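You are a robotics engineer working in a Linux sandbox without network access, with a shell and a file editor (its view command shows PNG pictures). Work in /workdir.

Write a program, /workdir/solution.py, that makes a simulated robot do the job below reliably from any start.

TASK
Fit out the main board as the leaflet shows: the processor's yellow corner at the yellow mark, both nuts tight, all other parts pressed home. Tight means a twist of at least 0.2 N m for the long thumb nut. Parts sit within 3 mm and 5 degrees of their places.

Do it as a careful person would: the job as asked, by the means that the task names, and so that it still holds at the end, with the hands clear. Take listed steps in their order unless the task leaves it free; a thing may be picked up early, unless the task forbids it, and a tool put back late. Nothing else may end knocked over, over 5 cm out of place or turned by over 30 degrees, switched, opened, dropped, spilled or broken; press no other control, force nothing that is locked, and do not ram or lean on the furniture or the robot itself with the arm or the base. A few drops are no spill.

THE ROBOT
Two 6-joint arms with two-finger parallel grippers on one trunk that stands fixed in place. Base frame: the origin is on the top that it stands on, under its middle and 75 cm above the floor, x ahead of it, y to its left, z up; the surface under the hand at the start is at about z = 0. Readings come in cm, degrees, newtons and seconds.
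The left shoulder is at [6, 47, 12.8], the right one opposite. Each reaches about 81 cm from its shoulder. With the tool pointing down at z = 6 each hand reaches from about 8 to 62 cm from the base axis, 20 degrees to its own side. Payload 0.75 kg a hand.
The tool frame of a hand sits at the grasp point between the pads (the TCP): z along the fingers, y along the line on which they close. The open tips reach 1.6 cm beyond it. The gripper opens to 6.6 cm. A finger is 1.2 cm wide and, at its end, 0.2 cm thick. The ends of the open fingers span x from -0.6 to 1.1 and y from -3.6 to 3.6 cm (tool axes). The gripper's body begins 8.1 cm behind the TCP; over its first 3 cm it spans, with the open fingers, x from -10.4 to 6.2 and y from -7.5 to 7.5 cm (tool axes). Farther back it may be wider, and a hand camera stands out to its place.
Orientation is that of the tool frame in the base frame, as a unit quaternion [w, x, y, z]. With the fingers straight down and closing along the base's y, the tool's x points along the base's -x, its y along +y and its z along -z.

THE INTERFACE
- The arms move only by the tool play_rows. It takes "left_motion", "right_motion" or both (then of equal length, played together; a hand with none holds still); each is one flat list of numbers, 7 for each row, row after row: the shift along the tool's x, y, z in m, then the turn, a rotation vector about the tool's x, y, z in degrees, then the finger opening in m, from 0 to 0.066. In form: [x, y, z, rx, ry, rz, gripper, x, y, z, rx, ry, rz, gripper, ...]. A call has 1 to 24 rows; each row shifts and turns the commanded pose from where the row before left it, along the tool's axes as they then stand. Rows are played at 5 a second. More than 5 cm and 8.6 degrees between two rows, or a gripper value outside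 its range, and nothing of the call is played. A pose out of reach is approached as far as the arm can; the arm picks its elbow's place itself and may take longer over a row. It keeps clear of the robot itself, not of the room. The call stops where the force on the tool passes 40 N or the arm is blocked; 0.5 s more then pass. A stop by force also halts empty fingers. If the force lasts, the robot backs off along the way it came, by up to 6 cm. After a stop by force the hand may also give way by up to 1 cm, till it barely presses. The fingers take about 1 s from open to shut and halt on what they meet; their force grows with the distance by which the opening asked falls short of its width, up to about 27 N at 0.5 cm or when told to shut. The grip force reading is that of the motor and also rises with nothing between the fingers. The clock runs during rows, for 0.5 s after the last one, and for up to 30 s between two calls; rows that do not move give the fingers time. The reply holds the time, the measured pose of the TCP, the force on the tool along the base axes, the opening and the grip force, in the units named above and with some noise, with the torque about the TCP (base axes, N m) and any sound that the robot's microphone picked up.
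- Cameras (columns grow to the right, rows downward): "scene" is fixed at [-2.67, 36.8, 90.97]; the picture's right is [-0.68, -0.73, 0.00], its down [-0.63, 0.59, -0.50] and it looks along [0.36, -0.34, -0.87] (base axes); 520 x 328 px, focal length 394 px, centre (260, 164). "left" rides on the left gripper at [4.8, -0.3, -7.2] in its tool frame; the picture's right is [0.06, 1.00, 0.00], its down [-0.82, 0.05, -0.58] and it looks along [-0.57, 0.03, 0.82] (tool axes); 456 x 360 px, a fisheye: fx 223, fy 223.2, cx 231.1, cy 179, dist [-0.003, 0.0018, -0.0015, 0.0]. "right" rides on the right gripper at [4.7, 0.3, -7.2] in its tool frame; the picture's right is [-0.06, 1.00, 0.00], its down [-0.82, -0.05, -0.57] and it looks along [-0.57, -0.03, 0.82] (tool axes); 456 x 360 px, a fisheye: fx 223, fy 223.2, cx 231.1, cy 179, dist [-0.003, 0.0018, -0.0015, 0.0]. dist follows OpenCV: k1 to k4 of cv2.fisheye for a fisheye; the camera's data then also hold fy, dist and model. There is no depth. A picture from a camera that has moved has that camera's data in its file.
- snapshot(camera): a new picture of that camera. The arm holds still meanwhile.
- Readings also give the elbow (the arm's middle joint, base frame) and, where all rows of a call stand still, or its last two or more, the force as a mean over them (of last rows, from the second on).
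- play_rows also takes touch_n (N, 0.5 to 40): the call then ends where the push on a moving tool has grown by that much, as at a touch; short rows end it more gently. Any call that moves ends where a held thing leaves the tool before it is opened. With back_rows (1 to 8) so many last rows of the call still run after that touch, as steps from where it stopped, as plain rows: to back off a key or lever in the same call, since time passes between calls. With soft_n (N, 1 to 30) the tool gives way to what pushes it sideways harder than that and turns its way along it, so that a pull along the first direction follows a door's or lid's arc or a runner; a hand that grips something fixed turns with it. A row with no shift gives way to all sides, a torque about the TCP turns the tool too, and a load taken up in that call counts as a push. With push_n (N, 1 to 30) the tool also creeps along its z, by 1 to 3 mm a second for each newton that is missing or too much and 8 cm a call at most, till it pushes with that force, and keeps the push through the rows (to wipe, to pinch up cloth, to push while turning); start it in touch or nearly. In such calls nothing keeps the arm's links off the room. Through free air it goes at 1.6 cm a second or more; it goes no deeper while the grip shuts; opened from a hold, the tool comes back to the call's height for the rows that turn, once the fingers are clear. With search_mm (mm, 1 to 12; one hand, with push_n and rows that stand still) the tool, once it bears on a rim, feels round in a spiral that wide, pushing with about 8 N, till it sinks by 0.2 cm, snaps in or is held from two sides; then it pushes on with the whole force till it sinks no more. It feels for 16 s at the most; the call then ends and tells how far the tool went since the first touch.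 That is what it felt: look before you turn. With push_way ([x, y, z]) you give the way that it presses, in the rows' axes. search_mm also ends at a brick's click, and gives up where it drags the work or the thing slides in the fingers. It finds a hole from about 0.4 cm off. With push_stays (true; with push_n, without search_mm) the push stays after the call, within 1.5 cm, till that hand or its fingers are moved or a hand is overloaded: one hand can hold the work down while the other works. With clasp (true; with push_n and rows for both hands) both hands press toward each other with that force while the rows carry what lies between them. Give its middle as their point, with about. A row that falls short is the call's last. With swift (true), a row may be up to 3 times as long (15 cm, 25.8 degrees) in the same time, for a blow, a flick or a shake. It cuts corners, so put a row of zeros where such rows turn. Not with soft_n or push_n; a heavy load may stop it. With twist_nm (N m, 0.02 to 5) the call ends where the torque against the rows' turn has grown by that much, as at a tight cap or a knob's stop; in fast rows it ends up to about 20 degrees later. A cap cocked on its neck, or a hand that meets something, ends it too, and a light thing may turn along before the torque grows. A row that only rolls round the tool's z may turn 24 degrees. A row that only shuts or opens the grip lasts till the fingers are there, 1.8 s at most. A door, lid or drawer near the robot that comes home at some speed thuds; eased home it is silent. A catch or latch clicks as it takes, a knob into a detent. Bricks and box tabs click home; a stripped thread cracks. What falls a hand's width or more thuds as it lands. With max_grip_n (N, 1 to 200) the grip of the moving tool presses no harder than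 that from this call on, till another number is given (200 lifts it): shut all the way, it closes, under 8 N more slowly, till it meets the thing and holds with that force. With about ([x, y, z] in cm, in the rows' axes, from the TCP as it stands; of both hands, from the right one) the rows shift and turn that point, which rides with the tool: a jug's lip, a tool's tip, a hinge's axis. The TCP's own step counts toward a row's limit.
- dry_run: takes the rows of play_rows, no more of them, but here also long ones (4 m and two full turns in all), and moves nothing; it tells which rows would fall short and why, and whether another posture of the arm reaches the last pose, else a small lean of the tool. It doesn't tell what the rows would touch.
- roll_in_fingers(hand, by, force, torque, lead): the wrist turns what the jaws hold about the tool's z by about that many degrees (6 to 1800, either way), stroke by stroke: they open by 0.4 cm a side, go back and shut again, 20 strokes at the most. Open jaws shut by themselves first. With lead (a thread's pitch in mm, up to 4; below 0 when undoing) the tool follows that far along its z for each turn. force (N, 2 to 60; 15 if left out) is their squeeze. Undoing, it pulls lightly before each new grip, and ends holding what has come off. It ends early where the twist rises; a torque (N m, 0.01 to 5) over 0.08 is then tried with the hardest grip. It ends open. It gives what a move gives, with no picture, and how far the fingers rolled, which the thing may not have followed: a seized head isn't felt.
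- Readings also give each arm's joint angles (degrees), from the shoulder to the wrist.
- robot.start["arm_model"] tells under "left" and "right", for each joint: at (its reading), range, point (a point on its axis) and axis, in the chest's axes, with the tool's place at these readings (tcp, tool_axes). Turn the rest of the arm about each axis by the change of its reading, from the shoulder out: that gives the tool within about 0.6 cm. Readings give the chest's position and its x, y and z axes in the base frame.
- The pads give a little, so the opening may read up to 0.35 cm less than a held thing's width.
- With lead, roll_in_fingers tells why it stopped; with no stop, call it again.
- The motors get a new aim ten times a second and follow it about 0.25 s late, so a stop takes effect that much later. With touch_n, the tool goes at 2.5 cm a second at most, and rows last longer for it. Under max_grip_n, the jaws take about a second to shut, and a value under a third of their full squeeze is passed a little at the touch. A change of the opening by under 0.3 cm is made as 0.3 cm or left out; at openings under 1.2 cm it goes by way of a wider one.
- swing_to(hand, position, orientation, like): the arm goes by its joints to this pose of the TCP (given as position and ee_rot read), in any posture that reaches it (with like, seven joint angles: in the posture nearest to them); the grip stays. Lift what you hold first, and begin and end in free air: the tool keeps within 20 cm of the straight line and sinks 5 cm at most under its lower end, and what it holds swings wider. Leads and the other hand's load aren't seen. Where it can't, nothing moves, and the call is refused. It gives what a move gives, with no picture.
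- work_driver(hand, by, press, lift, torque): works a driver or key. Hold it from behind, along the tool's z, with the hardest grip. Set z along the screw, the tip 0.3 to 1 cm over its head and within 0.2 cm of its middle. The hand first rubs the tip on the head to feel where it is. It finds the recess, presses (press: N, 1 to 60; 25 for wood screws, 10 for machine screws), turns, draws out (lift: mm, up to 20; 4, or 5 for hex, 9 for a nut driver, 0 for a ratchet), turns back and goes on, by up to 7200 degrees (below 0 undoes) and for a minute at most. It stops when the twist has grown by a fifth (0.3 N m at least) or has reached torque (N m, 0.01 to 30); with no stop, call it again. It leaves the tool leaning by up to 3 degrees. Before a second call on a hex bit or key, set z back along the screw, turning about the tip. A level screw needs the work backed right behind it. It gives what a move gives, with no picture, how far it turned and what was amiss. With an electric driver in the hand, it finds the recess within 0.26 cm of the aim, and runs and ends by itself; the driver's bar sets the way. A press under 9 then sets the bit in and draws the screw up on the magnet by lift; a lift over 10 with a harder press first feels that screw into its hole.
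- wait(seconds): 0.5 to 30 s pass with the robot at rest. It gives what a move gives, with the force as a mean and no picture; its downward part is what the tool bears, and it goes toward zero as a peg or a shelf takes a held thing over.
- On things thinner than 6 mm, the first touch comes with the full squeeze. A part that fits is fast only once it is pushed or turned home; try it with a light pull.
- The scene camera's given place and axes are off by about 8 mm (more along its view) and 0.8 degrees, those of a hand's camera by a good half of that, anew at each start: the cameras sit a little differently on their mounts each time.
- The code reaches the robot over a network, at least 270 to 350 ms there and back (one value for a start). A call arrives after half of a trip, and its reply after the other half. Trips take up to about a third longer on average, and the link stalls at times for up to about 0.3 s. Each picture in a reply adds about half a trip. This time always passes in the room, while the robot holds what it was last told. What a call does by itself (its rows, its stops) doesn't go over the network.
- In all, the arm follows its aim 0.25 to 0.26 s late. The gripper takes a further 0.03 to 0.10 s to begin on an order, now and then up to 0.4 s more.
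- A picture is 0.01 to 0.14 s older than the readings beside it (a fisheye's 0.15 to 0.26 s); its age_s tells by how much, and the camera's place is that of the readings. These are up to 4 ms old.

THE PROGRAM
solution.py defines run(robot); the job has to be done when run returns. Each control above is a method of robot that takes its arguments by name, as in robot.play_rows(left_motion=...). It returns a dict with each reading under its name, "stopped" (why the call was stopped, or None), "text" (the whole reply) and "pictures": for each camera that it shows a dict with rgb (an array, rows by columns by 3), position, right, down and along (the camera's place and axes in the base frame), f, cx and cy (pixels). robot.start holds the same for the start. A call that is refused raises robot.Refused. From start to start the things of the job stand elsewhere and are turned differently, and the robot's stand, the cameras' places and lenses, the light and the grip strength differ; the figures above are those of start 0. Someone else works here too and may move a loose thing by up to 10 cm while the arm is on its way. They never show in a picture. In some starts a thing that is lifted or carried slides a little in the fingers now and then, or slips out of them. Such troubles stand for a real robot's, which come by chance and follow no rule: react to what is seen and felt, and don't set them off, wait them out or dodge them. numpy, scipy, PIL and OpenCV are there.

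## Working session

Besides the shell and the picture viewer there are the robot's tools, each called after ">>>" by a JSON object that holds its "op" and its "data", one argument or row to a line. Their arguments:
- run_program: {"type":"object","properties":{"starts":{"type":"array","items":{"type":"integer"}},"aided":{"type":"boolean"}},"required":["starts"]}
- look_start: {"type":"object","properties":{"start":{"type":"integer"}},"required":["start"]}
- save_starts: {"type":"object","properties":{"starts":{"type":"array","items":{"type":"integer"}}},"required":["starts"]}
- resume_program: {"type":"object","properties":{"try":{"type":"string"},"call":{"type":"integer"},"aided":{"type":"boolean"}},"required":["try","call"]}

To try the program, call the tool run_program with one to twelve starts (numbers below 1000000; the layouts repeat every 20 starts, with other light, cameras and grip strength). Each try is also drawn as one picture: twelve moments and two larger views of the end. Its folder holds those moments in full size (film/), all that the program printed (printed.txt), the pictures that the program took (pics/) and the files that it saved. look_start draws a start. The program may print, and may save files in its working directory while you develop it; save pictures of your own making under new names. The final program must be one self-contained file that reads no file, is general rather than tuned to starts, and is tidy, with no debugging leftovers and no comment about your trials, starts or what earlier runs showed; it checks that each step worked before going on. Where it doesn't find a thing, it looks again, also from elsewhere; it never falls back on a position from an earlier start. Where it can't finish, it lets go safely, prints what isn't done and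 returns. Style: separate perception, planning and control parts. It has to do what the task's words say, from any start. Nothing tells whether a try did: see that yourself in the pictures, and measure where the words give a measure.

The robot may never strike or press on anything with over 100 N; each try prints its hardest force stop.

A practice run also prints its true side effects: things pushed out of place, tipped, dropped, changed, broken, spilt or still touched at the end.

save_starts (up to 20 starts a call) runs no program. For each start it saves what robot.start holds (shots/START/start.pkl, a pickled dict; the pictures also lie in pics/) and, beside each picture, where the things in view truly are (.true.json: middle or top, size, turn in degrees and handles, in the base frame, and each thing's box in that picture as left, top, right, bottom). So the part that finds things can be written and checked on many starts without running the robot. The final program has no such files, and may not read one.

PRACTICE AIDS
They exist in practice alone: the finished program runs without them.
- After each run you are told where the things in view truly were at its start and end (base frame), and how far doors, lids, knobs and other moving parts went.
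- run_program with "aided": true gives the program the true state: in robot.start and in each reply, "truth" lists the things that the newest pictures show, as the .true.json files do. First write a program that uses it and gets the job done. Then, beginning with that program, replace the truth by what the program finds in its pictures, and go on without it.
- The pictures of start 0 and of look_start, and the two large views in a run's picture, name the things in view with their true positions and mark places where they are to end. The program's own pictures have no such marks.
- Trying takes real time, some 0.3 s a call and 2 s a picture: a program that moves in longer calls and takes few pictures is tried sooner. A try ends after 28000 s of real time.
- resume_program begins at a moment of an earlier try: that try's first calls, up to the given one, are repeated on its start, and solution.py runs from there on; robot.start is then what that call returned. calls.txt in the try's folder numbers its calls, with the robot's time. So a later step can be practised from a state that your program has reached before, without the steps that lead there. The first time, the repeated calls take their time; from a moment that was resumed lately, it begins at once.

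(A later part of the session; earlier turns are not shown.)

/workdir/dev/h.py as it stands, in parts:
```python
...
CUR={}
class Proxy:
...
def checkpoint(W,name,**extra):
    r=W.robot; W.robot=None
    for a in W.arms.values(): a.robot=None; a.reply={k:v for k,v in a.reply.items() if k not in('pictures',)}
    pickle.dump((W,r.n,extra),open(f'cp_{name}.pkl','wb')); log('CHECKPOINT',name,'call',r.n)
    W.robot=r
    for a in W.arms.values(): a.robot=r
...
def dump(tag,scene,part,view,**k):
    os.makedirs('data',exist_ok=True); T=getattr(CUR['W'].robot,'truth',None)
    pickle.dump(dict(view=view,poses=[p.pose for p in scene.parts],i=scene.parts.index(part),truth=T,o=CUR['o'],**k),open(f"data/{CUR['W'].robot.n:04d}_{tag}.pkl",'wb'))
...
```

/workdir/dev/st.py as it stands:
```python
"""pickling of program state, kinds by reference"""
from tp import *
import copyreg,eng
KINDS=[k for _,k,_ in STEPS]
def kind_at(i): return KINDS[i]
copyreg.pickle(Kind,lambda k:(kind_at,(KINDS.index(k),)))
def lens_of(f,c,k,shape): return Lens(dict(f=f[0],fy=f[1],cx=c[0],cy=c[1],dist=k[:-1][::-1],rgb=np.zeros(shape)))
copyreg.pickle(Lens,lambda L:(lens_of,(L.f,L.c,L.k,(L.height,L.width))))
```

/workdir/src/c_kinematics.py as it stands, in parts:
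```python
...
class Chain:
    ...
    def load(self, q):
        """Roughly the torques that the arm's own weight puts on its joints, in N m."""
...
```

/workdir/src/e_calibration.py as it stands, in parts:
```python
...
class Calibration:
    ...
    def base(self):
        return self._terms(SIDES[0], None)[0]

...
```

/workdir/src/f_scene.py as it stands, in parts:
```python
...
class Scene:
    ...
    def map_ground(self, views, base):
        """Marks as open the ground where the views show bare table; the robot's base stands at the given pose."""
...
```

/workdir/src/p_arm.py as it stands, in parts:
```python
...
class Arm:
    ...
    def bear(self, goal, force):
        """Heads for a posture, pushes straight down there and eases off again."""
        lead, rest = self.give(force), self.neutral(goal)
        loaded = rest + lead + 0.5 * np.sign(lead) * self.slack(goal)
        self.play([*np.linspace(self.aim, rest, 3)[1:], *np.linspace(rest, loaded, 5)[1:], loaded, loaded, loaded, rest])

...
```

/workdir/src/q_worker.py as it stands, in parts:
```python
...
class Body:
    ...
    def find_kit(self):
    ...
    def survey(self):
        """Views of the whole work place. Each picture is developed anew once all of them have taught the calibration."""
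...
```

View /workdir/v/a.png

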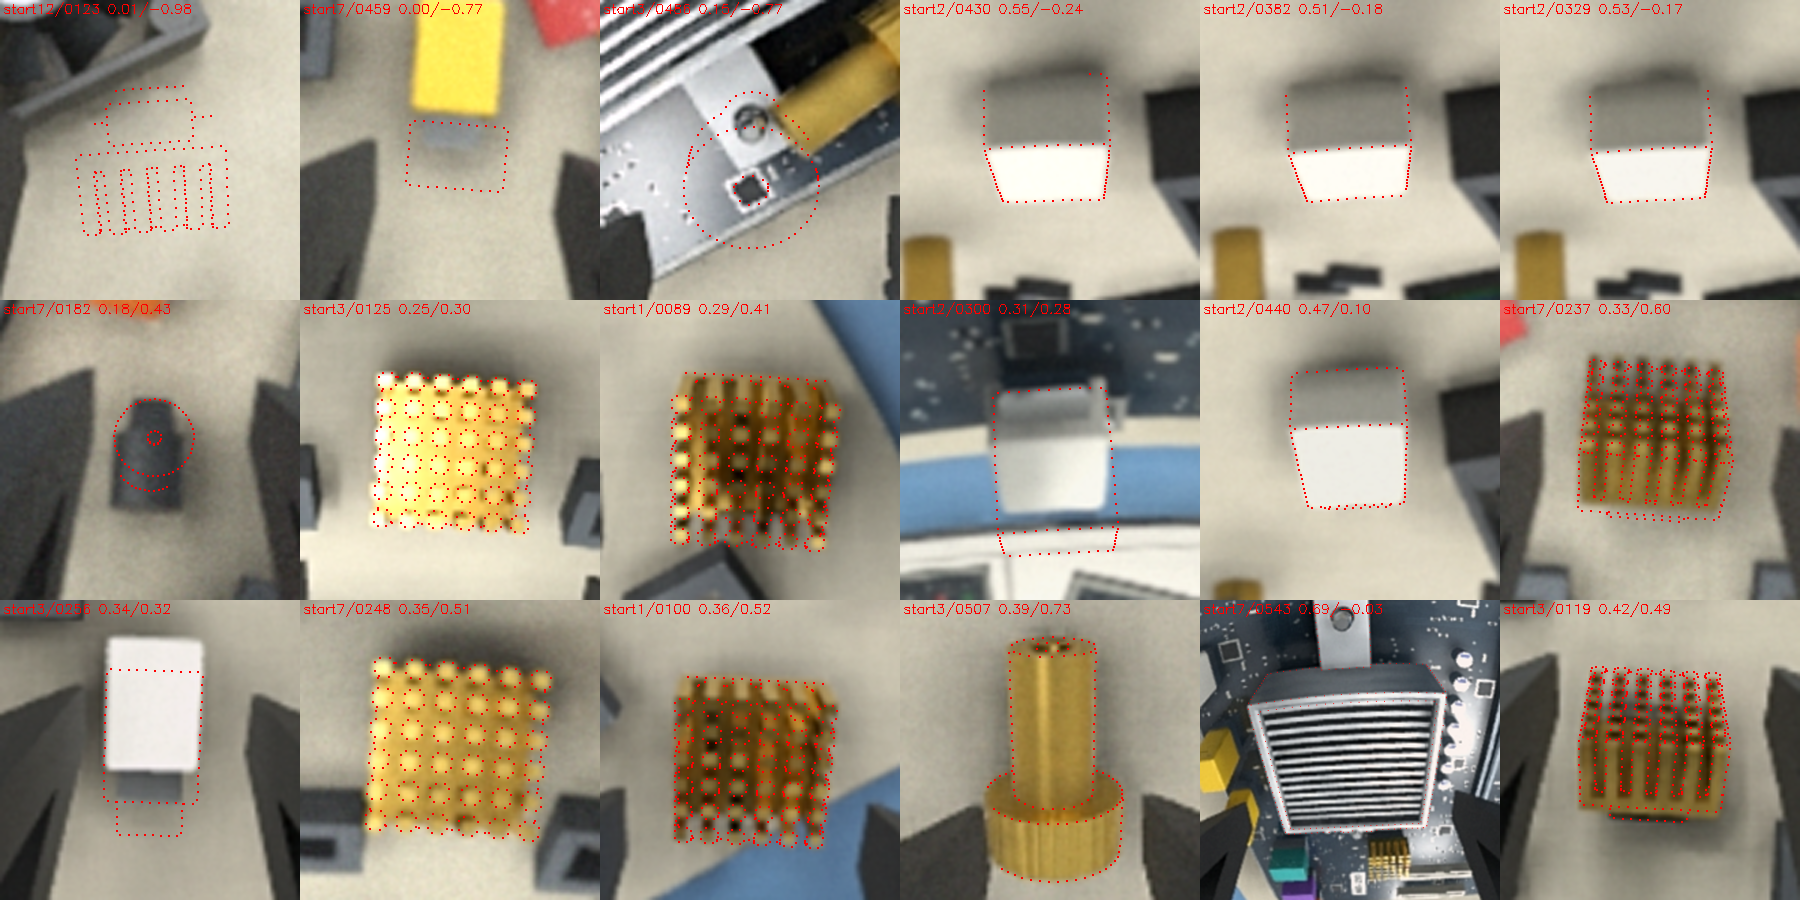

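```bash
cd /workdir/dev; cat > t31.py <<'E'
import os,sys; os.chdir('/tmp')
from h import *
import glob
for run in sorted(glob.glob('/workdir/runs/%s_*'%sys.argv[1])):
    last={}; print(run[-12:])
    for f in sorted(glob.glob(run+'/data/*.pkl')):
        D=pickle.load(open(f,'rb')); T=D['truth']
        if not T: continue
        T=T['things'] if isinstance(T,dict) else T
        for t in T:
            c=np.array(t['centre'])-D['o']; n=t['name']
            if n in last and np.linalg.norm(c-last[n][0])>0.25 and KIND.get(NAMES.get(n)) is not STEPS[D['i']][1] and last[n][2] is not KIND.get(NAMES.get(n)):
                print('  ',n,last[n][1],'->',f[-16:-4].split('/')[-1],STEPS[D['i']][0],last[n][0].round(1),c.round(1),t['yaw'],t['tilt'])
            last[n]=(c,f[-16:-4].split('/')[-1],STEPS[D['i']][1])
print([ (t['name'],t['centre']) for t in T])
E
python3 t31.py 024 | cut -c1-700
```

```text
s/024_start1
   long thumb nut 0046_confirm -> 0046_confirm processor [  3.6 -15.3   1.8] [  0.5 -20.3   1.8] -148.0 80
   blue memory module 0046_confirm -> 0046_confirm processor [ -9.5 -25.    2.6] [-14.1 -25.    2.6] -90.0 0
   yellow loopback plug 0046_confirm -> 0046_confirm processor [-16.3  29.    1.4] [-16.   21.8   1.4] -117.0 90
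   long thumb nut 0046_confirm -> 0052_held processor [  0.5 -20.3   1.8] [  3.6 -15.3   1.8] 82.0 80
   blue memory module 0046_confirm -> 0052_held processor [-14.1 -25.    2.6] [ -9.5 -25.    2.6] -90.0 0
   long thumb nut 0052_held -> 0052_held processor [  3.6 -15.3   1.8] [  0.5 -20.3   1.8] -148.0 80
   blue memory module 0052_held -> 0052_held processor [ -9.5 -25.    2.6] [-14.1 -25.    2.6] -90.0 0
   yellow loopback plug 0046_confirm -> 0052_held processor [-16.   21.8   1.4] [-16.3  29.    1.4] 0.0 90
   yellow loopback plug 0052_held -> 0052_held processor [-16.3  29.    1.4] [-16.   21.8   1.4] -117.0 90
   long thumb nut 0052_held -> 0054_held processor [  0.5 -20.3   1.8] [  3.6 -15.3   1.8] 82.0 80
   blue memory module 0052_held -> 0054_held processor [-14.1 -25.    2.6] [ -9.5 -25.    2.6] -90.0 0
   long thumb nut 0054_held -> 0054_held processor [  3.6 -15.3   1.8] [  0.5 -20.3   1.8] -148.0 80
   blue memory module 0054_held -> 0054_held processor [ -9.5 -25.    2.6] [-14.1 -25.    2.6] -90.0 0
   yellow loopback plug 0052_held -> 0054_held processor [-16.   21.8   1.4] [-16.3  29.    1.4] 0.0 90
   yellow loopback plug 0054_held -> 0054_held processor [-16.3  29.    1.4] [-16.   21.8   1.4] -117.0 90
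   long thumb nut 0054_held -> 0063_confirm processor [  0.5 -20.3   1.8] [  3.6 -15.3   1.8] 82.0 80
   blue memory module 0054_held -> 0063_confirm processor [-14.1 -25.    2.6] [ -9.5 -25.    2.6] -90.0 0
   long thumb nut 0063_confirm -> 0063_confirm processor [  3.6 -15.3   1.8] [  0.5 -20.3   1.8] -148.0 80
   blue memory module 0063_confirm -> 0063_confirm processor [ -9.5 -25.    2.6] [-14.1 -25.    2.6] -90.0 0
   yellow loopback plug 0054_held -> 0063_confirm processor [-16.   21.8   1.4] [-16.3  29.    1.4] 0.0 90
   yellow loopback plug 0063_confirm -> 0063_confirm processor [-16.3  29.    1.4] [-16.   21.8   1.4] -117.0 90
   long thumb nut 0063_confirm -> 0066_confirm beeper [  0.5 -20.3   1.8] [  3.6 -15.3   1.8] 82.0 80
   blue memory module 0063_confirm -> 0066_confirm beeper [-14.1 -25.    2.6] [ -9.5 -25.    2.6] -90.0 0
   long thumb nut 0066_confirm -> 0066_confirm beeper [  3.6 -15.3   1.8] [  0.5 -20.3   1.8] -148.0 80
   blue memory module 0066_confirm -> 0066_confirm beeper [ -9.5 -25.    2.6] [-14.1 -25.    2.6] -90.0 0
   yellow loopback plug 0063_confirm -> 0066_confirm beeper [-16.   21.8   1.4] [-16.3  29.    1.4] 0.0 90
   yellow loopback plug 0066_confirm -> 0066_confirm beeper [-16.3  29.    1.4] [-16.   21.8   1.4] -117.0 90
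   long thumb nut 0066_confirm -> 0068_confirm beeper [  0.5 -20.3   1.8] [  3.6 -15.3   1.8] 82.0 80
   blue memory module 0066_confirm -> 0068_confirm beeper [-14.1 -25.    2.6] [ -9.5 -25.    2.6] -90.0 0
   long thumb nut 0068_confirm -> 0068_confirm beeper [  3.6 -15.3   1.8] [  0.5 -20.3   1.8] -148.0 80
   blue memory module 0068_confirm -> 0068_confirm beeper [ -9.5 -25.    2.6] [-14.1 -25.    2.6] -90.0 0
   yellow loopback plug 0066_confirm -> 0068_confirm beeper [-16.   21.8   1.4] [-16.3  29.    1.4] 0.0 90
   yellow loopback plug 0068_confirm -> 0068_confirm beeper [-16.3  29.    1.4] [-16.   21.8   1.4] -117.0 90
   long thumb nut 0068_confirm -> 0074_held beeper [  0.5 -20.3   1.8] [  3.6 -15.3   1.8] 82.0 80
   blue memory module 0068_confirm -> 0074_held beeper [-14.1 -25.    2.6] [ -9.5 -25.    2.6] -90.0 0
   long thumb nut 0074_held -> 0074_held beeper [  3.6 -15.3   1.8] [  0.5 -20.3   1.8] -148.0 80
   blue memory module 0074_held -> 0074_held beeper [ -9.5 -25.    2.6] [-14.1 -25.    2.6] -90.0 0
   yellow loopback plug 0068_confirm -> 0074_held beeper [-16.   21.8   1.4] [-16.3  29.    1.4] 0.0 90
   yellow loopback plug 0074_held -> 0074_held beeper [-16.3  29.    1.4] [-16.   21.8   1.4] -117.0 90
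   long thumb nut 0074_held -> 0077_held beeper [  0.5 -20.3   1.8] [  3.6 -15.3   1.8] 82.0 80
   blue memory module 0074_held -> 0077_held beeper [-14.1 -25.    2.6] [ -9.5 -25.    2.6] -90.0 0
   long thumb nut 0077_held -> 0077_held beeper [  3.6 -15.3   1.8] [  0.5 -20.3   1.8] -148.0 80
   blue memory module 0077_held -> 0077_held beeper [ -9.5 -25.    2.6] [-14.1 -25.    2.6] -90.0 0
   yellow loopback plug 0074_held -> 0077_held beeper [-16.   21.8   1.4] [-16.3  29.    1.4] 0.0 90
   yellow loopback plug 0077_held -> 0077_held beeper [-16.3  29.    1.4] [-16.   21.8   1.4] -117.0 90
   long thumb nut 0077_held -> 0089_confirm chipset cooler [  0.5 -20.3   1.8] [  3.6 -15.3   1.8] 82.0 80
   blue memory module 0077_held -> 0089_confirm chipset cooler [-14.1 -25.    2.6] [ -9.5 -25.    2.6] -90.0 0
   long thumb nut 0089_confirm -> 0089_confirm chipset cooler [  3.6 -15.3   1.8] [  0.5 -20.3   1.8] -148.0 80
   blue memory module 0089_confirm -> 0089_confirm chipset cooler [ -9.5 -25.    2.6] [-14.1 -25.    2.6] -90.0 0
   yellow loopback plug 0077_held -> 0089_confirm chipset cooler [-16.   21.8   1.4] [-16.3  29.    1.4] 0.0 90
   yellow loopback plug 0089_confirm -> 0089_confirm chipset cooler [-16.3  29.    1.4] [-16.   21.8   1.4] -117.0 90
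   long thumb nut 0089_confirm -> 0100_confirm chipset cooler [  0.5 -20.3   1.8] [  3.6 -15.3   1.8] 82.0 80
   blue memory module 0089_confirm -> 0100_confirm chipset cooler [-14.1 -25.    2.6] [ -9.5 -25.    2.6] -90.0 0
   long thumb nut 0100_confirm -> 0100_confirm chipset cooler [  3.6 -15.3   1.8] [  0.5 -20.3   1.8] -148.0 80
   blue memory module 0100_confirm -> 0100_confirm chipset cooler [ -9.5 -25.    2.6] [-14.1 -25.    2.6] -90.0 0
   yellow loopback plug 0089_confirm -> 0100_confirm chipset cooler [-16.   21.8   1.4] [-16.3  29.    1.4] 0.0 90
   yellow loopback plug 0100_confirm -> 0100_confirm chipset cooler [-16.3  29.    1.4] [-16.   21.8   1.4] -117.0 90
   long thumb nut 0100_confirm -> 0106_held chipset cooler [  0.5 -20.3   1.8] [  3.6 -15.3   1.8] 82.0 80
   blue memory module 0100_confirm -> 0106_held chipset cooler [-14.1 -25.    2.6] [ -9.5 -25.    2.6] -90.0 0
   long thumb nut 0106_held -> 0106_held chipset cooler [  3.6 -15.3   1.8] [  0.5 -20.3   1.8] -148.0 80
   blue memory module 0106_held -> 0106_held chipset cooler [ -9.5 -25.    2.6] [-14.1 -25.    2.6] -90.0 0
   yellow loopback plug 0100_confirm -> 0106_held chipset cooler [-16.   21.8   1.4] [-16.3  29.    1.4] 0.0 90
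   yellow loopback plug 0106_held -> 0106_held chipset cooler [-16.3  29.    1.4] [-16.   21.8   1.4] -117.0 90
   long thumb nut 0106_held -> 0108_held chipset cooler [  0.5 -20.3   1.8] [  3.6 -15.3   1.8] 82.0 80
   blue memory module 0106_held -> 0108_held chipset cooler [-14.1 -25.    2.6] [ -9.5 -25.    2.6] -90.0 0
   long thumb nut 0108_held -> 0108_held chipset cooler [  3.6 -15.3   1.8] [  0.5 -20.3   1.8] -148.0 80
   blue memory module 0108_held -> 0108_held chipset cooler [ -9.5 -25.    2.6] [-14.1 -25.    2.6] -90.0 0
   yellow loopback plug 0106_held -> 0108_held chipset cooler [-16.   21.8   1.4] [-16.3  29.    1.4] 0.0 90
   yellow loopback plug 0108_held -> 0108_held chipset cooler [-16.3  29.    1.4] [-16.   21.8   1.4] -117.0 90
   long thumb nut 0108_held -> 0118_confirm teal module [  0.5 -20.3   1.8] [  3.6 -15.3   1.8] 82.0 80
   blue memory module 0108_held -> 0118_confirm teal module [-14.1 -25.    2.6] [ -9.5 -25.    2.6] -90.0 0
   long thumb nut 0118_confirm -> 0118_confirm teal module [  3.6 -15.3   1.8] [  0.5 -20.3   1.8] -148.0 80
   blue memory module 0118_confirm -> 0118_confirm teal module [ -9.5 -25.    2.6] [-14.1 -25.    2.6] -90.0 0
   yellow loopback plug 0108_held -> 0118_confirm teal module [-16.   21.8   1.4] [-16.3  29.    1.4] 0.0 90
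   yellow loopback plug 0118_confirm -> 0118_confirm teal module [-16.3  29.    1.4] [-16.   21.8   1.4] -117.0 90
   long thumb nut 0118_confirm -> 0124_held teal module [  0.5 -20.3   1.8] [  3.6 -15.3   1.8] 82.0 80
   blue memory module 0118_confirm -> 0124_held teal module [-14.1 -25.    2.6] [ -9.5 -25.    2.6] -90.0 0
   long thumb nut 0124_held -> 0124_held teal module [  3.6 -15.3   1.8] [  0.5 -20.3   1.8] -148.0 80
   blue memory module 0124_held -> 0124_held teal module [ -9.5 -25.    2.6] [-14.1 -25.    2.6] -90.0 0
   yellow loopback plug 0118_confirm -> 0124_held teal module [-16.   21.8   1.4] [-16.3  29.    1.4] 0.0 90
   yellow loopback plug 0124_held -> 0124_held teal module [-16.3  29.    1.4] [-16.   21.8   1.4] -117.0 90
   long thumb nut 0124_held -> 0126_held teal module [  0.5 -20.3   1.8] [  3.6 -15.3   1.8] 82.0 80
   blue memory module 0124_held -> 0126_held teal module [-14.1 -25.    2.6] [ -9.5 -25.    2.6] -90.0 0
   long thumb nut 0126_held -> 0126_held teal module [  3.6 -15.3   1.8] [  0.5 -20.3   1.8] -148.0 80
   blue memory module 0126_held -> 0126_held teal module [ -9.5 -25.    2.6] [-14.1 -25.    2.6] -90.0 0
   yellow loopback plug 0124_held -> 0126_held teal module [-16.   21.8   1.4] [-16.3  29.    1.4] 0.0 90
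   yellow loopback plug 0126_held -> 0126_held teal module [-16.3  29.    1.4] [-16.   21.8   1.4] -117.0 90
   long thumb nut 0126_held -> 0132_confirm teal module [  0.5 -20.3   1.8] [  3.6 -15.3   1.8] 82.0 80
   blue memory module 0126_held -> 0132_confirm teal module [-14.1 -25.    2.6] [ -9.5 -25.    2.6] -90.0 0
   long thumb nut 0132_confirm -> 0132_confirm teal module [  3.6 -15.3   1.8] [  0.5 -20.3   1.8] -148.0 80
   blue memory module 0132_confirm -> 0132_confirm teal module [ -9.5 -25.    2.6] [-14.1 -25.    2.6] -90.0 0
   yellow loopback plug 0126_held -> 0132_confirm teal module [-16.   21.8   1.4] [-16.3  29.    1.4] 0.0 90
   yellow loopback plug 0132_confirm -> 0132_confirm teal module [-16.3  29.    1.4] [-16.   21.8   1.4] -117.0 90
   long thumb nut 0132_confirm -> 0134_confirm teal module [  0.5 -20.3   1.8] [  3.6 -15.3   1.8] 82.0 80
   blue memory module 0132_confirm -> 0134_confirm teal module [-14.1 -25.    2.6] [ -9.5 -25.    2.6] -90.0 0
   long thumb nut 0134_confirm -> 0134_confirm teal module [  3.6 -15.3   1.8] [  0.5 -20.3   1.8] -148.0 80
   blue memory module 0134_confirm -> 0134_confirm teal module [ -9.5 -25.    2.6] [-14.1 -25.    2.6] -90.0 0
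   yellow loopback plug 0132_confirm -> 0134_confirm teal module [-16.   21.8   1.4] [-16.3  29.    1.4] 0.0 90
   yellow loopback plug 0134_confirm -> 0134_confirm teal module [-16.3  29.    1.4] [-16.   21.8   1.4] -117.0 90
   long thumb nut 0134_confirm -> 0140_held teal module [  0.5 -20.3   1.8] [  3.6 -15.3   1.8] 82.0 80
   blue memory module 0134_confirm -> 0140_held teal module [-14.1 -25.    2.6] [ -9.5 -25.    2.6] -90.0 0
   long thumb nut 0140_held -> 0140_held teal module [  3.6 -15.3   1.8] [  0.5 -20.3   1.8] -148.0 80
   blue memory module 0140_held -> 0140_held teal module [ -9.5 -25.    2.6] [-14.1 -25.    2.6] -90.0 0
   yellow loopback plug 0134_confirm -> 0140_held teal module [-16.   21.8   1.4] [-16.3  29.    1.4] 0.0 90
   yellow loopback plug 0140_held -> 0140_held teal module [-16.3  29.    1.4] [-16.   21.8   1.4] -117.0 90
   long thumb nut 0140_held -> 0143_held teal module [  0.5 -20.3   1.8] [  3.6 -15.3   1.8] 82.0 80
   blue memory module 0140_held -> 0143_held teal module [-14.1 -25.    2.6] [ -9.5 -25.    2.6] -90.0 0
   long thumb nut 0143_held -> 0143_held teal module [  3.6 -15.3   1.8] [  0.5 -20.3   1.8] -148.0 80
   blue memory module 0143_held -> 0143_held teal module [ -9.5 -25.    2.6] [-14.1 -25.    2.6] -90.0 0
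   yellow loopback plug 0140_held -> 0143_held teal module [-16.   21.8   1.4] [-16.3  29.    1.4] 0.0 90
   yellow loopback plug 0143_held -> 0143_held teal module [-16.3  29.    1.4] [-16.   21.8   1.4] -117.0 90
   long thumb nut 0143_held -> 0153_confirm purple module [  0.5 -20.3   1.8] [  3.6 -15.3   1.8] 83.0 80
   blue memory module 0143_held -> 0153_confirm purple module [-14.1 -25.    2.6] [ -9.5 -25.    2.6] -90.0 0
   long thumb nut 0153_confirm -> 0153_confirm purple module [  3.6 -15.3   1.8] [  0.5 -20.3   1.8] -148.0 80
   blue memory module 0153_confirm -> 0153_confirm purple module [ -9.5 -25.    2.6] [-14.1 -25.    2.6] -90.0 0
   yellow loopback plug 0143_held -> 0153_confirm purple module [-16.   21.8   1.4] [-16.3  29.    1.4] 0.0 90
   yellow loopback plug 0153_confirm -> 0153_confirm purple module [-16.3  29.    1.4] [-16.   21.8   1.4] -117.0 90
   long thumb nut 0153_confirm -> 0159_held purple module [  0.5 -20.3   1.8] [  3.6 -15.3   1.8] 83.0 80
   blue memory module 0153_confirm -> 0159_held purple module [-14.1 -25.    2.6] [ -9.5 -25.    2.6] -90.0 0
   long thumb nut 0159_held -> 0159_held purple module [  3.6 -15.3   1.8] [  0.5 -20.3   1.8] -148.0 80
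   blue memory module 0159_held -> 0159_held purple module [ -9.5 -25.    2.6] [-14.1 -25.    2.6] -90.0 0
   yellow loopback plug 0153_confirm -> 0159_held purple module [-16.   21.8   1.4] [-16.3  29.    1.4] 0.0 90
   yellow loopback plug 0159_held -> 0159_held purple module [-16.3  29.    1.4] [-16.   21.8   1.4] -117.0 90
   long thumb nut 0159_held -> 0162_held purple module [  0.5 -20.3   1.8] [  3.6 -15.3   1.8] 83.0 80
   blue memory module 0159_held -> 0162_held purple module [-14.1 -25.    2.6] [ -9.5 -25.    2.6] -90.0 0
   long thumb nut 0162_held -> 0162_held purple module [  3.6 -15.3   1.8] [  0.5 -20.3   1.8] -148.0 80
   blue memory module 0162_held -> 0162_held purple module [ -9.5 -25.    2.6] [-14.1 -25.    2.6] -90.0 0
   yellow loopback plug 0159_held -> 0162_held purple module [-16.   21.8   1.4] [-16.3  29.    1.4] 0.0 90
   yellow loopback plug 0162_held -> 0162_held purple module [-16.3  29.    1.4] [-16.   21.8   1.4] -117.0 90
   long thumb nut 0162_held -> 0172_confirm orange module [  0.5 -20.3   1.8] [  3.6 -15.3   1.8] 82.0 80
   blue memory module 0162_held -> 0172_confirm orange module [-14.1 -25.    2.6] [ -9.5 -25.    2.6] -90.0 0
   long thumb nut 0172_confirm -> 0172_confirm orange module [  3.6 -15.3   1.8] [  0.5 -20.3   1.8] -148.0 80
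   blue memory module 0172_confirm -> 0172_confirm orange module [ -9.5 -25.    2.6] [-14.1 -25.    2.6] -90.0 0
   yellow loopback plug 0162_held -> 0172_confirm orange module [-16.   21.8   1.4] [-16.3  29.    1.4] 0.0 90
   yellow loopback plug 0172_confirm -> 0172_confirm orange module [-16.3  29.    1.4] [-16.   21.8   1.4] -117.0 90
   long thumb nut 0172_confirm -> 0178_held orange module [  0.5 -20.3   1.8] [  3.6 -15.3   1.8] 83.0 80
   blue memory module 0172_confirm -> 0178_held orange module [-14.1 -25.    2.6] [ -9.5 -25.    2.6] -90.0 0
   long thumb nut 0178_held -> 0178_held orange module [  3.6 -15.3   1.8] [  0.5 -20.3   1.8] -148.0 80
   blue memory module 0178_held -> 0178_held orange module [ -9.5 -25.    2.6] [-14.1 -25.    2.6] -90.0 0
   yellow loopback plug 0172_confirm -> 0178_held orange module [-16.   21.8   1.4] [-16.3  29.    1.4] 0.0 90
< truncated lines 142-1733 >
...0 90
   yellow loopback plug 0378_held -> 0378_held white plug [-24.9  17.4   0.6] [-17.   22.1   1.4] 34.0 90
   long thumb nut 0378_held -> 0384_confirm white plug [  3.2 -21.3   1.8] [  2.5 -17.5   2.7] -90.0 0
   blue memory module 0378_held -> 0384_confirm white plug [-14.1 -25.    2.6] [ -9.5 -25.    2.6] -90.0 0
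   long thumb nut 0384_confirm -> 0384_confirm white plug [  2.5 -17.5   2.7] [  3.2 -21.3   1.8] -60.0 80
   blue memory module 0384_confirm -> 0384_confirm white plug [ -9.5 -25.    2.6] [-14.1 -25.    2.6] -90.0 0
   yellow loopback plug 0378_held -> 0384_confirm white plug [-17.   22.1   1.4] [-24.9  17.4   0.6] 169.0 90
   yellow loopback plug 0384_confirm -> 0384_confirm white plug [-24.9  17.4   0.6] [-17.   22.1   1.4] 34.0 90
   long thumb nut 0384_confirm -> 0386_confirm white plug [  3.2 -21.3   1.8] [  2.5 -17.5   2.7] -90.0 0
   blue memory module 0384_confirm -> 0386_confirm white plug [-14.1 -25.    2.6] [ -9.5 -25.    2.6] -90.0 0
   long thumb nut 0386_confirm -> 0386_confirm white plug [  2.5 -17.5   2.7] [  3.2 -21.3   1.8] -60.0 80
   blue memory module 0386_confirm -> 0386_confirm white plug [ -9.5 -25.    2.6] [-14.1 -25.    2.6] -90.0 0
   yellow loopback plug 0384_confirm -> 0386_confirm white plug [-17.   22.1   1.4] [-24.9  17.4   0.6] 169.0 90
   yellow loopback plug 0386_confirm -> 0386_confirm white plug [-24.9  17.4   0.6] [-17.   22.1   1.4] 34.0 90
   long thumb nut 0386_confirm -> 0392_held white plug [  3.2 -21.3   1.8] [  2.5 -17.5   2.7] -90.0 0
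   blue memory module 0386_confirm -> 0392_held white plug [-14.1 -25.    2.6] [ -9.5 -25.    2.6] -90.0 0
   long thumb nut 0392_held -> 0392_held white plug [  2.5 -17.5   2.7] [  3.2 -21.3   1.8] -60.0 80
   blue memory module 0392_held -> 0392_held white plug [ -9.5 -25.    2.6] [-14.1 -25.    2.6] -90.0 0
   yellow loopback plug 0386_confirm -> 0392_held white plug [-17.   22.1   1.4] [-24.9  17.4   0.6] 169.0 90
   yellow loopback plug 0392_held -> 0392_held white plug [-24.9  17.4   0.6] [-17.   22.1   1.4] 34.0 90
   long thumb nut 0392_held -> 0394_held white plug [  3.2 -21.3   1.8] [  2.5 -17.5   2.7] -90.0 0
   blue memory module 0392_held -> 0394_held white plug [-14.1 -25.    2.6] [ -9.5 -25.    2.6] -90.0 0
   long thumb nut 0394_held -> 0394_held white plug [  2.5 -17.5   2.7] [  3.2 -21.3   1.8] -60.0 80
   blue memory module 0394_held -> 0394_held white plug [ -9.5 -25.    2.6] [-14.1 -25.    2.6] -90.0 0
   yellow loopback plug 0392_held -> 0394_held white plug [-17.   22.1   1.4] [-24.9  17.4   0.6] 169.0 90
   yellow loopback plug 0394_held -> 0394_held white plug [-24.9  17.4   0.6] [-17.   22.1   1.4] 34.0 90
   long thumb nut 0394_held -> 0408_confirm first yellow plug [  3.2 -21.3   1.8] [  2.5 -17.5   2.7] -90.0 0
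   blue memory module 0394_held -> 0408_confirm first yellow plug [-14.1 -25.    2.6] [ -9.5 -25.    2.6] -90.0 0
   long thumb nut 0408_confirm -> 0408_confirm first yellow plug [  2.5 -17.5   2.7] [  3.2 -21.3   1.8] -60.0 80
   blue memory module 0408_confirm -> 0408_confirm first yellow plug [ -9.5 -25.    2.6] [-14.1 -25.    2.6] -90.0 0
   long thumb nut 0408_confirm -> 0414_held first yellow plug [  3.2 -21.3   1.8] [  2.5 -17.5   2.7] -90.0 0
   blue memory module 0408_confirm -> 0414_held first yellow plug [-14.1 -25.    2.6] [ -9.5 -25.    2.6] -90.0 0
   long thumb nut 0414_held -> 0414_held first yellow plug [  2.5 -17.5   2.7] [  3.2 -21.3   1.8] -60.0 80
   blue memory module 0414_held -> 0414_held first yellow plug [ -9.5 -25.    2.6] [-14.1 -25.    2.6] -90.0 0
   long thumb nut 0414_held -> 0416_held first yellow plug [  3.2 -21.3   1.8] [  2.5 -17.5   2.7] -90.0 0
   blue memory module 0414_held -> 0416_held first yellow plug [-14.1 -25.    2.6] [ -9.5 -25.    2.6] -90.0 0
   long thumb nut 0416_held -> 0416_held first yellow plug [  2.5 -17.5   2.7] [  3.2 -21.3   1.8] -60.0 80
   blue memory module 0416_held -> 0416_held first yellow plug [ -9.5 -25.    2.6] [-14.1 -25.    2.6] -90.0 0
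   long thumb nut 0416_held -> 0422_confirm first yellow plug [  3.2 -21.3   1.8] [  2.5 -17.5   2.7] -90.0 0
   blue memory module 0416_held -> 0422_confirm first yellow plug [-14.1 -25.    2.6] [ -9.5 -25.    2.6] -90.0 0
   long thumb nut 0422_confirm -> 0422_confirm first yellow plug [  2.5 -17.5   2.7] [  3.2 -21.3   1.8] -60.0 80
   blue memory module 0422_confirm -> 0422_confirm first yellow plug [ -9.5 -25.    2.6] [-14.1 -25.    2.6] -90.0 0
   long thumb nut 0422_confirm -> 0425_confirm first yellow plug [  3.2 -21.3   1.8] [  2.5 -17.5   2.7] -90.0 0
   blue memory module 0422_confirm -> 0425_confirm first yellow plug [-14.1 -25.    2.6] [ -9.5 -25.    2.6] -90.0 0
   long thumb nut 0425_confirm -> 0425_confirm first yellow plug [  2.5 -17.5   2.7] [  3.2 -21.3   1.8] -60.0 80
   blue memory module 0425_confirm -> 0425_confirm first yellow plug [ -9.5 -25.    2.6] [-14.1 -25.    2.6] -90.0 0
   long thumb nut 0425_confirm -> 0431_held first yellow plug [  3.2 -21.3   1.8] [  2.5 -17.5   2.7] -90.0 0
   blue memory module 0425_confirm -> 0431_held first yellow plug [-14.1 -25.    2.6] [ -9.5 -25.    2.6] -90.0 0
   long thumb nut 0431_held -> 0431_held first yellow plug [  2.5 -17.5   2.7] [  3.2 -21.3   1.8] -60.0 80
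   blue memory module 0431_held -> 0431_held first yellow plug [ -9.5 -25.    2.6] [-14.1 -25.    2.6] -90.0 0
   long thumb nut 0431_held -> 0433_held first yellow plug [  3.2 -21.3   1.8] [  2.5 -17.5   2.7] -90.0 0
   blue memory module 0431_held -> 0433_held first yellow plug [-14.1 -25.    2.6] [ -9.5 -25.    2.6] -90.0 0
   long thumb nut 0433_held -> 0433_held first yellow plug [  2.5 -17.5   2.7] [  3.2 -21.3   1.8] -60.0 80
   blue memory module 0433_held -> 0433_held first yellow plug [ -9.5 -25.    2.6] [-14.1 -25.    2.6] -90.0 0
   long thumb nut 0433_held -> 0442_held first yellow plug [  3.2 -21.3   1.8] [  2.5 -17.5   2.7] -90.0 0
   blue memory module 0433_held -> 0442_held first yellow plug [-14.1 -25.    2.6] [ -9.5 -25.    2.6] -90.0 0
   long thumb nut 0442_held -> 0442_held first yellow plug [  2.5 -17.5   2.7] [  3.2 -21.3   1.8] -60.0 80
   blue memory module 0442_held -> 0442_held first yellow plug [ -9.5 -25.    2.6] [-14.1 -25.    2.6] -90.0 0
   long thumb nut 0442_held -> 0451_held first yellow plug [  3.2 -21.3   1.8] [  2.5 -17.5   2.7] -90.0 0
   blue memory module 0442_held -> 0451_held first yellow plug [-14.1 -25.    2.6] [ -9.5 -25.    2.6] -90.0 0
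   long thumb nut 0451_held -> 0451_held first yellow plug [  2.5 -17.5   2.7] [  3.2 -21.3   1.8] -60.0 80
   blue memory module 0451_held -> 0451_held first yellow plug [ -9.5 -25.    2.6] [-14.1 -25.    2.6] -90.0 0
   long thumb nut 0451_held -> 0454_held first yellow plug [  3.2 -21.3   1.8] [  2.5 -17.5   2.7] -90.0 0
   blue memory module 0451_held -> 0454_held first yellow plug [-14.1 -25.    2.6] [ -9.5 -25.    2.6] -90.0 0
   long thumb nut 0454_held -> 0454_held first yellow plug [  2.5 -17.5   2.7] [  3.2 -21.3   1.8] -60.0 80
   blue memory module 0454_held -> 0454_held first yellow plug [ -9.5 -25.    2.6] [-14.1 -25.    2.6] -90.0 0
   long thumb nut 0454_held -> 0459_confirm first yellow plug [  3.2 -21.3   1.8] [  2.5 -17.5   2.7] -90.0 0
   blue memory module 0454_held -> 0459_confirm first yellow plug [-14.1 -25.    2.6] [ -9.5 -25.    2.6] -90.0 0
   long thumb nut 0459_confirm -> 0459_confirm first yellow plug [  2.5 -17.5   2.7] [  3.2 -21.3   1.8] -60.0 80
   blue memory module 0459_confirm -> 0459_confirm first yellow plug [ -9.5 -25.    2.6] [-14.1 -25.    2.6] -90.0 0
   long thumb nut 0459_confirm -> 0465_confirm first yellow plug [  3.2 -21.3   1.8] [  2.5 -17.5   2.7] -90.0 0
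   blue memory module 0459_confirm -> 0465_confirm first yellow plug [-14.1 -25.    2.6] [ -9.5 -25.    2.6] -90.0 0
   long thumb nut 0465_confirm -> 0465_confirm first yellow plug [  2.5 -17.5   2.7] [  3.2 -21.3   1.8] -60.0 80
   blue memory module 0465_confirm -> 0465_confirm first yellow plug [ -9.5 -25.    2.6] [-14.1 -25.    2.6] -90.0 0
   long thumb nut 0465_confirm -> 0471_held first yellow plug [  3.2 -21.3   1.8] [  2.5 -17.5   2.7] -90.0 0
   blue memory module 0465_confirm -> 0471_held first yellow plug [-14.1 -25.    2.6] [ -9.5 -25.    2.6] -90.0 0
   long thumb nut 0471_held -> 0471_held first yellow plug [  2.5 -17.5   2.7] [  3.2 -21.3   1.8] -60.0 80
   blue memory module 0471_held -> 0471_held first yellow plug [ -9.5 -25.    2.6] [-14.1 -25.    2.6] -90.0 0
   long thumb nut 0471_held -> 0474_held first yellow plug [  3.2 -21.3   1.8] [  2.5 -17.5   2.7] -90.0 0
   blue memory module 0471_held -> 0474_held first yellow plug [-14.1 -25.    2.6] [ -9.5 -25.    2.6] -90.0 0
   long thumb nut 0474_held -> 0474_held first yellow plug [  2.5 -17.5   2.7] [  3.2 -21.3   1.8] -60.0 80
   blue memory module 0474_held -> 0474_held first yellow plug [ -9.5 -25.    2.6] [-14.1 -25.    2.6] -90.0 0
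   long thumb nut 0474_held -> 0486_confirm second yellow plug [  3.2 -21.3   1.8] [  2.5 -17.5   2.7] -90.0 0
   blue memory module 0474_held -> 0486_confirm second yellow plug [-14.1 -25.    2.6] [ -9.5 -25.    2.6] -90.0 0
   long thumb nut 0486_confirm -> 0486_confirm second yellow plug [  2.5 -17.5   2.7] [  3.2 -21.3   1.8] -60.0 80
   blue memory module 0486_confirm -> 0486_confirm second yellow plug [ -9.5 -25.    2.6] [-14.1 -25.    2.6] -90.0 0
   long thumb nut 0486_confirm -> 0492_held second yellow plug [  3.2 -21.3   1.8] [  2.5 -17.5   2.7] -90.0 0
   blue memory module 0486_confirm -> 0492_held second yellow plug [-14.1 -25.    2.6] [ -9.5 -25.    2.6] -90.0 0
   long thumb nut 0492_held -> 0492_held second yellow plug [  2.5 -17.5   2.7] [  3.2 -21.3   1.8] -60.0 80
   blue memory module 0492_held -> 0492_held second yellow plug [ -9.5 -25.    2.6] [-14.1 -25.    2.6] -90.0 0
   long thumb nut 0492_held -> 0494_held second yellow plug [  3.2 -21.3   1.8] [  2.5 -17.5   2.7] -90.0 0
   blue memory module 0492_held -> 0494_held second yellow plug [-14.1 -25.    2.6] [ -9.5 -25.    2.6] -90.0 0
   long thumb nut 0494_held -> 0494_held second yellow plug [  2.5 -17.5   2.7] [  3.2 -21.3   1.8] -60.0 80
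   blue memory module 0494_held -> 0494_held second yellow plug [ -9.5 -25.    2.6] [-14.1 -25.    2.6] -90.0 0
   long thumb nut 0494_held -> 0500_held second yellow plug [  3.2 -21.3   1.8] [  2.5 -17.5   2.7] -90.0 0
   blue memory module 0494_held -> 0500_held second yellow plug [-14.1 -25.    2.6] [ -9.5 -25.    2.6] -90.0 0
   long thumb nut 0500_held -> 0500_held second yellow plug [  2.5 -17.5   2.7] [  3.2 -21.3   1.8] -60.0 80
   blue memory module 0500_held -> 0500_held second yellow plug [ -9.5 -25.    2.6] [-14.1 -25.    2.6] -90.0 0
   long thumb nut 0500_held -> 0513_confirm heat sink [  3.2 -21.3   1.8] [  2.5 -17.5   2.7] -90.0 0
   blue memory module 0500_held -> 0513_confirm heat sink [-14.1 -25.    2.6] [ -9.5 -25.    2.6] -90.0 0
   long thumb nut 0513_confirm -> 0513_confirm heat sink [  2.5 -17.5   2.7] [  3.2 -21.3   1.8] -60.0 80
   blue memory module 0513_confirm -> 0513_confirm heat sink [ -9.5 -25.    2.6] [-14.1 -25.    2.6] -90.0 0
   yellow loopback plug 0513_confirm -> 0513_confirm heat sink [ 8.1 -4.5  4.7] [ 8.1 -0.8  4.6] 90.0 0
   long thumb nut 0513_confirm -> 0524_confirm heat sink [  3.2 -21.3   1.8] [  2.5 -17.5   2.7] -90.0 0
   blue memory module 0513_confirm -> 0524_confirm heat sink [-14.1 -25.    2.6] [ -9.5 -25.    2.6] -90.0 0
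   long thumb nut 0524_confirm -> 0524_confirm heat sink [  2.5 -17.5   2.7] [  3.2 -21.3   1.8] -60.0 80
   blue memory module 0524_confirm -> 0524_confirm heat sink [ -9.5 -25.    2.6] [-14.1 -25.    2.6] -90.0 0
   yellow loopback plug 0513_confirm -> 0524_confirm heat sink [ 8.1 -0.8  4.6] [ 8.1 -4.5  4.7] 90.0 0
   yellow loopback plug 0524_confirm -> 0524_confirm heat sink [ 8.1 -4.5  4.7] [ 8.1 -0.8  4.6] 90.0 0
   long thumb nut 0524_confirm -> 0530_held heat sink [  3.2 -21.3   1.8] [  2.5 -17.5   2.7] -90.0 0
   blue memory module 0524_confirm -> 0530_held heat sink [-14.1 -25.    2.6] [ -9.5 -25.    2.6] -90.0 0
   long thumb nut 0530_held -> 0530_held heat sink [  2.5 -17.5   2.7] [  3.2 -21.3   1.8] -60.0 80
   blue memory module 0530_held -> 0530_held heat sink [ -9.5 -25.    2.6] [-14.1 -25.    2.6] -90.0 0
   yellow loopback plug 0524_confirm -> 0530_held heat sink [ 8.1 -0.8  4.6] [ 8.1 -4.5  4.7] 90.0 0
   yellow loopback plug 0530_held -> 0530_held heat sink [ 8.1 -4.5  4.7] [ 8.1 -0.8  4.6] 90.0 0
   long thumb nut 0530_held -> 0532_held heat sink [  3.2 -21.3   1.8] [  2.5 -17.5   2.7] -90.0 0
   blue memory module 0530_held -> 0532_held heat sink [-14.1 -25.    2.6] [ -9.5 -25.    2.6] -90.0 0
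   long thumb nut 0532_held -> 0532_held heat sink [  2.5 -17.5   2.7] [  3.2 -21.3   1.8] -60.0 80
   blue memory module 0532_held -> 0532_held heat sink [ -9.5 -25.    2.6] [-14.1 -25.    2.6] -90.0 0
   yellow loopback plug 0530_held -> 0532_held heat sink [ 8.1 -0.8  4.6] [ 8.1 -4.5  4.7] 90.0 0
   yellow loopback plug 0532_held -> 0532_held heat sink [ 8.1 -4.5  4.7] [ 8.1 -0.8  4.6] 90.0 0
   long thumb nut 0532_held -> 0540_held heat sink [  3.2 -21.3   1.8] [  2.5 -17.5   2.7] -90.0 0
   blue memory module 0532_held -> 0540_held heat sink [-14.1 -25.    2.6] [ -9.5 -25.    2.6] -90.0 0
   long thumb nut 0540_held -> 0540_held heat sink [  2.5 -17.5   2.7] [  3.2 -21.3   1.8] -60.0 80
   blue memory module 0540_held -> 0540_held heat sink [ -9.5 -25.    2.6] [-14.1 -25.    2.6] -90.0 0
   yellow loopback plug 0532_held -> 0540_held heat sink [ 8.1 -0.8  4.6] [ 8.1 -4.5  4.7] 90.0 0
   yellow loopback plug 0540_held -> 0540_held heat sink [ 8.1 -4.5  4.7] [ 8.1 -0.8  4.6] 90.0 0
   long thumb nut 0540_held -> 0543_confirm heat sink [  3.2 -21.3   1.8] [  2.5 -17.5   2.7] -90.0 0
   blue memory module 0540_held -> 0543_confirm heat sink [-14.1 -25.    2.6] [ -9.5 -25.    2.6] -90.0 0
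   long thumb nut 0543_confirm -> 0543_confirm heat sink [  2.5 -17.5   2.7] [  3.2 -21.3   1.8] -60.0 80
   blue memory module 0543_confirm -> 0543_confirm heat sink [ -9.5 -25.    2.6] [-14.1 -25.    2.6] -90.0 0
   yellow loopback plug 0540_held -> 0543_confirm heat sink [ 8.1 -0.8  4.6] [ 8.1 -4.5  4.7] 90.0 0
   yellow loopback plug 0543_confirm -> 0543_confirm heat sink [ 8.1 -4.5  4.7] [ 8.1 -0.8  4.6] 90.0 0
[('processor', [39.7, -1.5, 3.7]), ('heat sink', [39.7, -1.6, 5.4]), ('processor fan', [37.5, -28.5, 1.6]), ('long thumb nut', [40.0, -14.5, 2.7]), ('blue memory module', [28.0, -22.0, 2.6]), ('long thumb nut', [40.7, -18.3, 1.8]), ('blue memory module', [23.4, -22.0, 2.6]), ('green network card', [53.2, 28.7, 1.2]), ('red sound card', [37.5, 31.1, 1.5]), ('chipset cooler', [37.9, 7.0, 4.2]), ('black beeper', [31.5, 7.7, 4.2]), ('orange firmware module', [44.1, 13.4, 4.3]), ('purple security module', [44.1, 10.2, 4.3]), ('teal flash module', [44.1, 7.0, 4.3]), ('yellow loopback plug', [45.6, -1.5, 4.7]), ('yellow loopback plug', [45.6, 2.2, 4.6])]
```

```bash
cd /workdir/dev; sed -i "s/for t in T:/for t in [t for t in T if not any(w in t['name'] for w in ('nut','memory','yellow'))]:/; \$d" t31.py; python3 t31.py 024 | cut -c1-150 | head -24
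```

```text
s/024_start1
/024_start10
/024_start12
s/024_start2
   teal flash module 0181_held -> 0190_held purple module [6.6 4.  4.3] [6.4 4.2 4.3] 91.0 0
   processor fan 0327_confirm -> 0329_confirm white plug [ -3.7 -29.3   1.6] [  1.1 -33.    1.6] 63.0 0
   processor fan 0440_confirm -> 0447_held white plug [  1.1 -33.    1.6] [  2.8 -33.9   3.5] 83.0 90
s/024_start3
s/024_start7
   teal flash module 0165_held -> 0173_held beeper [16.  12.1  1. ] [15.8 12.1  0.7] -47.0 90
```

```bash
cd /workdir; cat > dev/census.py <<'E'
import sys; sys.path.insert(0,'/workdir/dev')
from h import *
@guarded
def run(robot):
    W=Job(Proxy(robot)); CUR['W']=W
    W.find_kit(); views=W.survey(); W.scene.map_ground(views,W.eyes.calibration.base())
    pickle.dump(views,open('views.pkl','wb')); checkpoint(W,'s')
E
cp dev/census.py solution.py; cat dev/tp.py dev/st.py | head -40; cat dev/t24.py | head -30; df -h /workdir | tail -1; ls shots | tr '\n' ' '
```

```text
import sys,json,glob; sys.path.insert(0,'/workdir/dev')
from eng import *
NAMES={'processor':'processor','heat sink':'heat sink','processor fan':'fan','long thumb nut':'first nut','blue memory module':'first memory module','green network card':'green card','red sound card':'red card','chipset cooler':'chipset cooler','black beeper':'beeper','orange firmware module':'orange module','purple security module':'purple module','teal flash module':'teal module','yellow loopback plug':'first yellow plug','white loopback plug':'white plug'}
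KIND={n:k for n,k,_ in STEPS}; NAME={}
for n,k,_ in STEPS: NAME.setdefault(k,n.replace('first ',''))
def truth(s):
    T={}
    for f in glob.glob(f'/workdir/shots/{s%20}/pics/*.true.json'):
        for t in json.load(open(f))['things']: T[(t['name'],tuple(t['centre']))]=t
    dy=[t for t in T.values() if t['name']=='processor'][0]['centre'][1]+16.5; o=np.array([37.5,3+dy,0])
    return [(KIND[NAMES[t['name']]],np.array(t['centre'])-o,t) for t in T.values() if t['name'] in NAMES]
def surveys(): return sorted(glob.glob('/workdir/runs/00[89]*/survey.pkl'),key=lambda f:int(f.split('start')[1].split('/')[0]))
if __name__=='__main__':
  for f in surveys():
    s=int(f.split('start')[1].split('/')[0])
    if str(s) not in sys.argv[1:]: continue
    V,D=load_views(f); S=Scene(); S.map_ground(V); T=truth(s); kinds=list(NAME); rng=np.random.default_rng(0); t=time.time()
    P=likely_places(S,V,kinds,4); print(s,'places',round(time.time()-t,1)); B=[(KIT,np.eye(4))]+GROUND; H=cv2.erode(S.floor,np.ones((3,3)))
    for k in kinds:
        t=time.time(); out=[]
        for p in P[k]:
            g=sight(k,p,V,B,H,rng)
            if g is None: out.append('-'); continue
            m=apply(g.pose,k.middle()); d=min([np.linalg.norm(m-c) for kk,c,_ in T if kk is k]+[99])
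            out.append(f"{'*' if d<1 else ''}({m[0]:.0f},{m[1]:.0f}) {g.colour:.2f} {g.edges:.2f}"+(f' d{d:.2f}' if d<1 else ''))
        print('  ',NAME[k][:10].ljust(10),' | '.join(out),round(time.time()-t,1))
"""pickling of program state, kinds by reference"""
from tp import *
import copyreg,eng
KINDS=[k for _,k,_ in STEPS]
def kind_at(i): return KINDS[i]
copyreg.pickle(Kind,lambda k:(kind_at,(KINDS.index(k),)))
def lens_of(f,c,k,shape): return Lens(dict(f=f[0],fy=f[1],cx=c[0],cy=c[1],dist=k[:-1][::-1],rgb=np.zeros(shape)))
copyreg.pickle(Lens,lambda L:(lens_of,(L.f,L.c,L.k,(L.height,L.width))))
import os; os.chdir('/tmp'); import sys; sys.path.insert(0,'/workdir/dev')
from h import *
import glob
fs=sorted(glob.glob(f'/workdir/runs/{sys.argv[1]}_start*/cp_0.pkl'))
for f in fs[int(sys.argv[2])::2]:
    s=int(f.split('start')[1].split('/')[0]); W,n,x=pickle.load(open(f,'rb')); T=truth(s); out=[]
    V=x.get('views') or list({id(v):v for p in W.scene.parts for v in p.views}.values()); t=time.time()
    W.scene.parts=[Part(k) for _,k,_ in STEPS]; W.scene.floor=Scene().floor; tr_={}
    _b=eng.sightings
    def sg(scene,part,*a):
        for g in _b(scene,part,*a):
            if g: tr_.setdefault(part,[]).append((min([np.linalg.norm(apply(g.pose,g.kind.middle())-c) for kk,c,_ in T if kk is g.kind]+[99]),g.trust()))
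            yield g
    eng.sightings=sg; find_parts(W.scene,W.scene.parts,V,W.rng); eng.sightings=_b
    for p in W.scene.parts:
        if p.pose is None: out.append(NAME[p.kind]+' MISSING'); continue
        m=p.middle(); d=min([np.linalg.norm(m-c) for kk,c,_ in T if kk is p.kind]+[99])
        if not p.sure or 0.2<d<99 or p.kind is STEPS[2][1] or any(e>1 and e<99 and q>0.6 for e,q in tr_[p]): out.append(f"{NAME[p.kind][:8]} {p.sure} d{d:.2f} "+' '.join(f'{"*"*int(e<1)}{q:.2f}' for e,q in tr_[p]))
    print(s,len(V),round(time.time()-t),out)
/dev/vda        252G  5.3G   76G   7% /
0 1 10 11 12 13 14 15 16 17 18 19 2 3 4 5 6 7 8 9 
```

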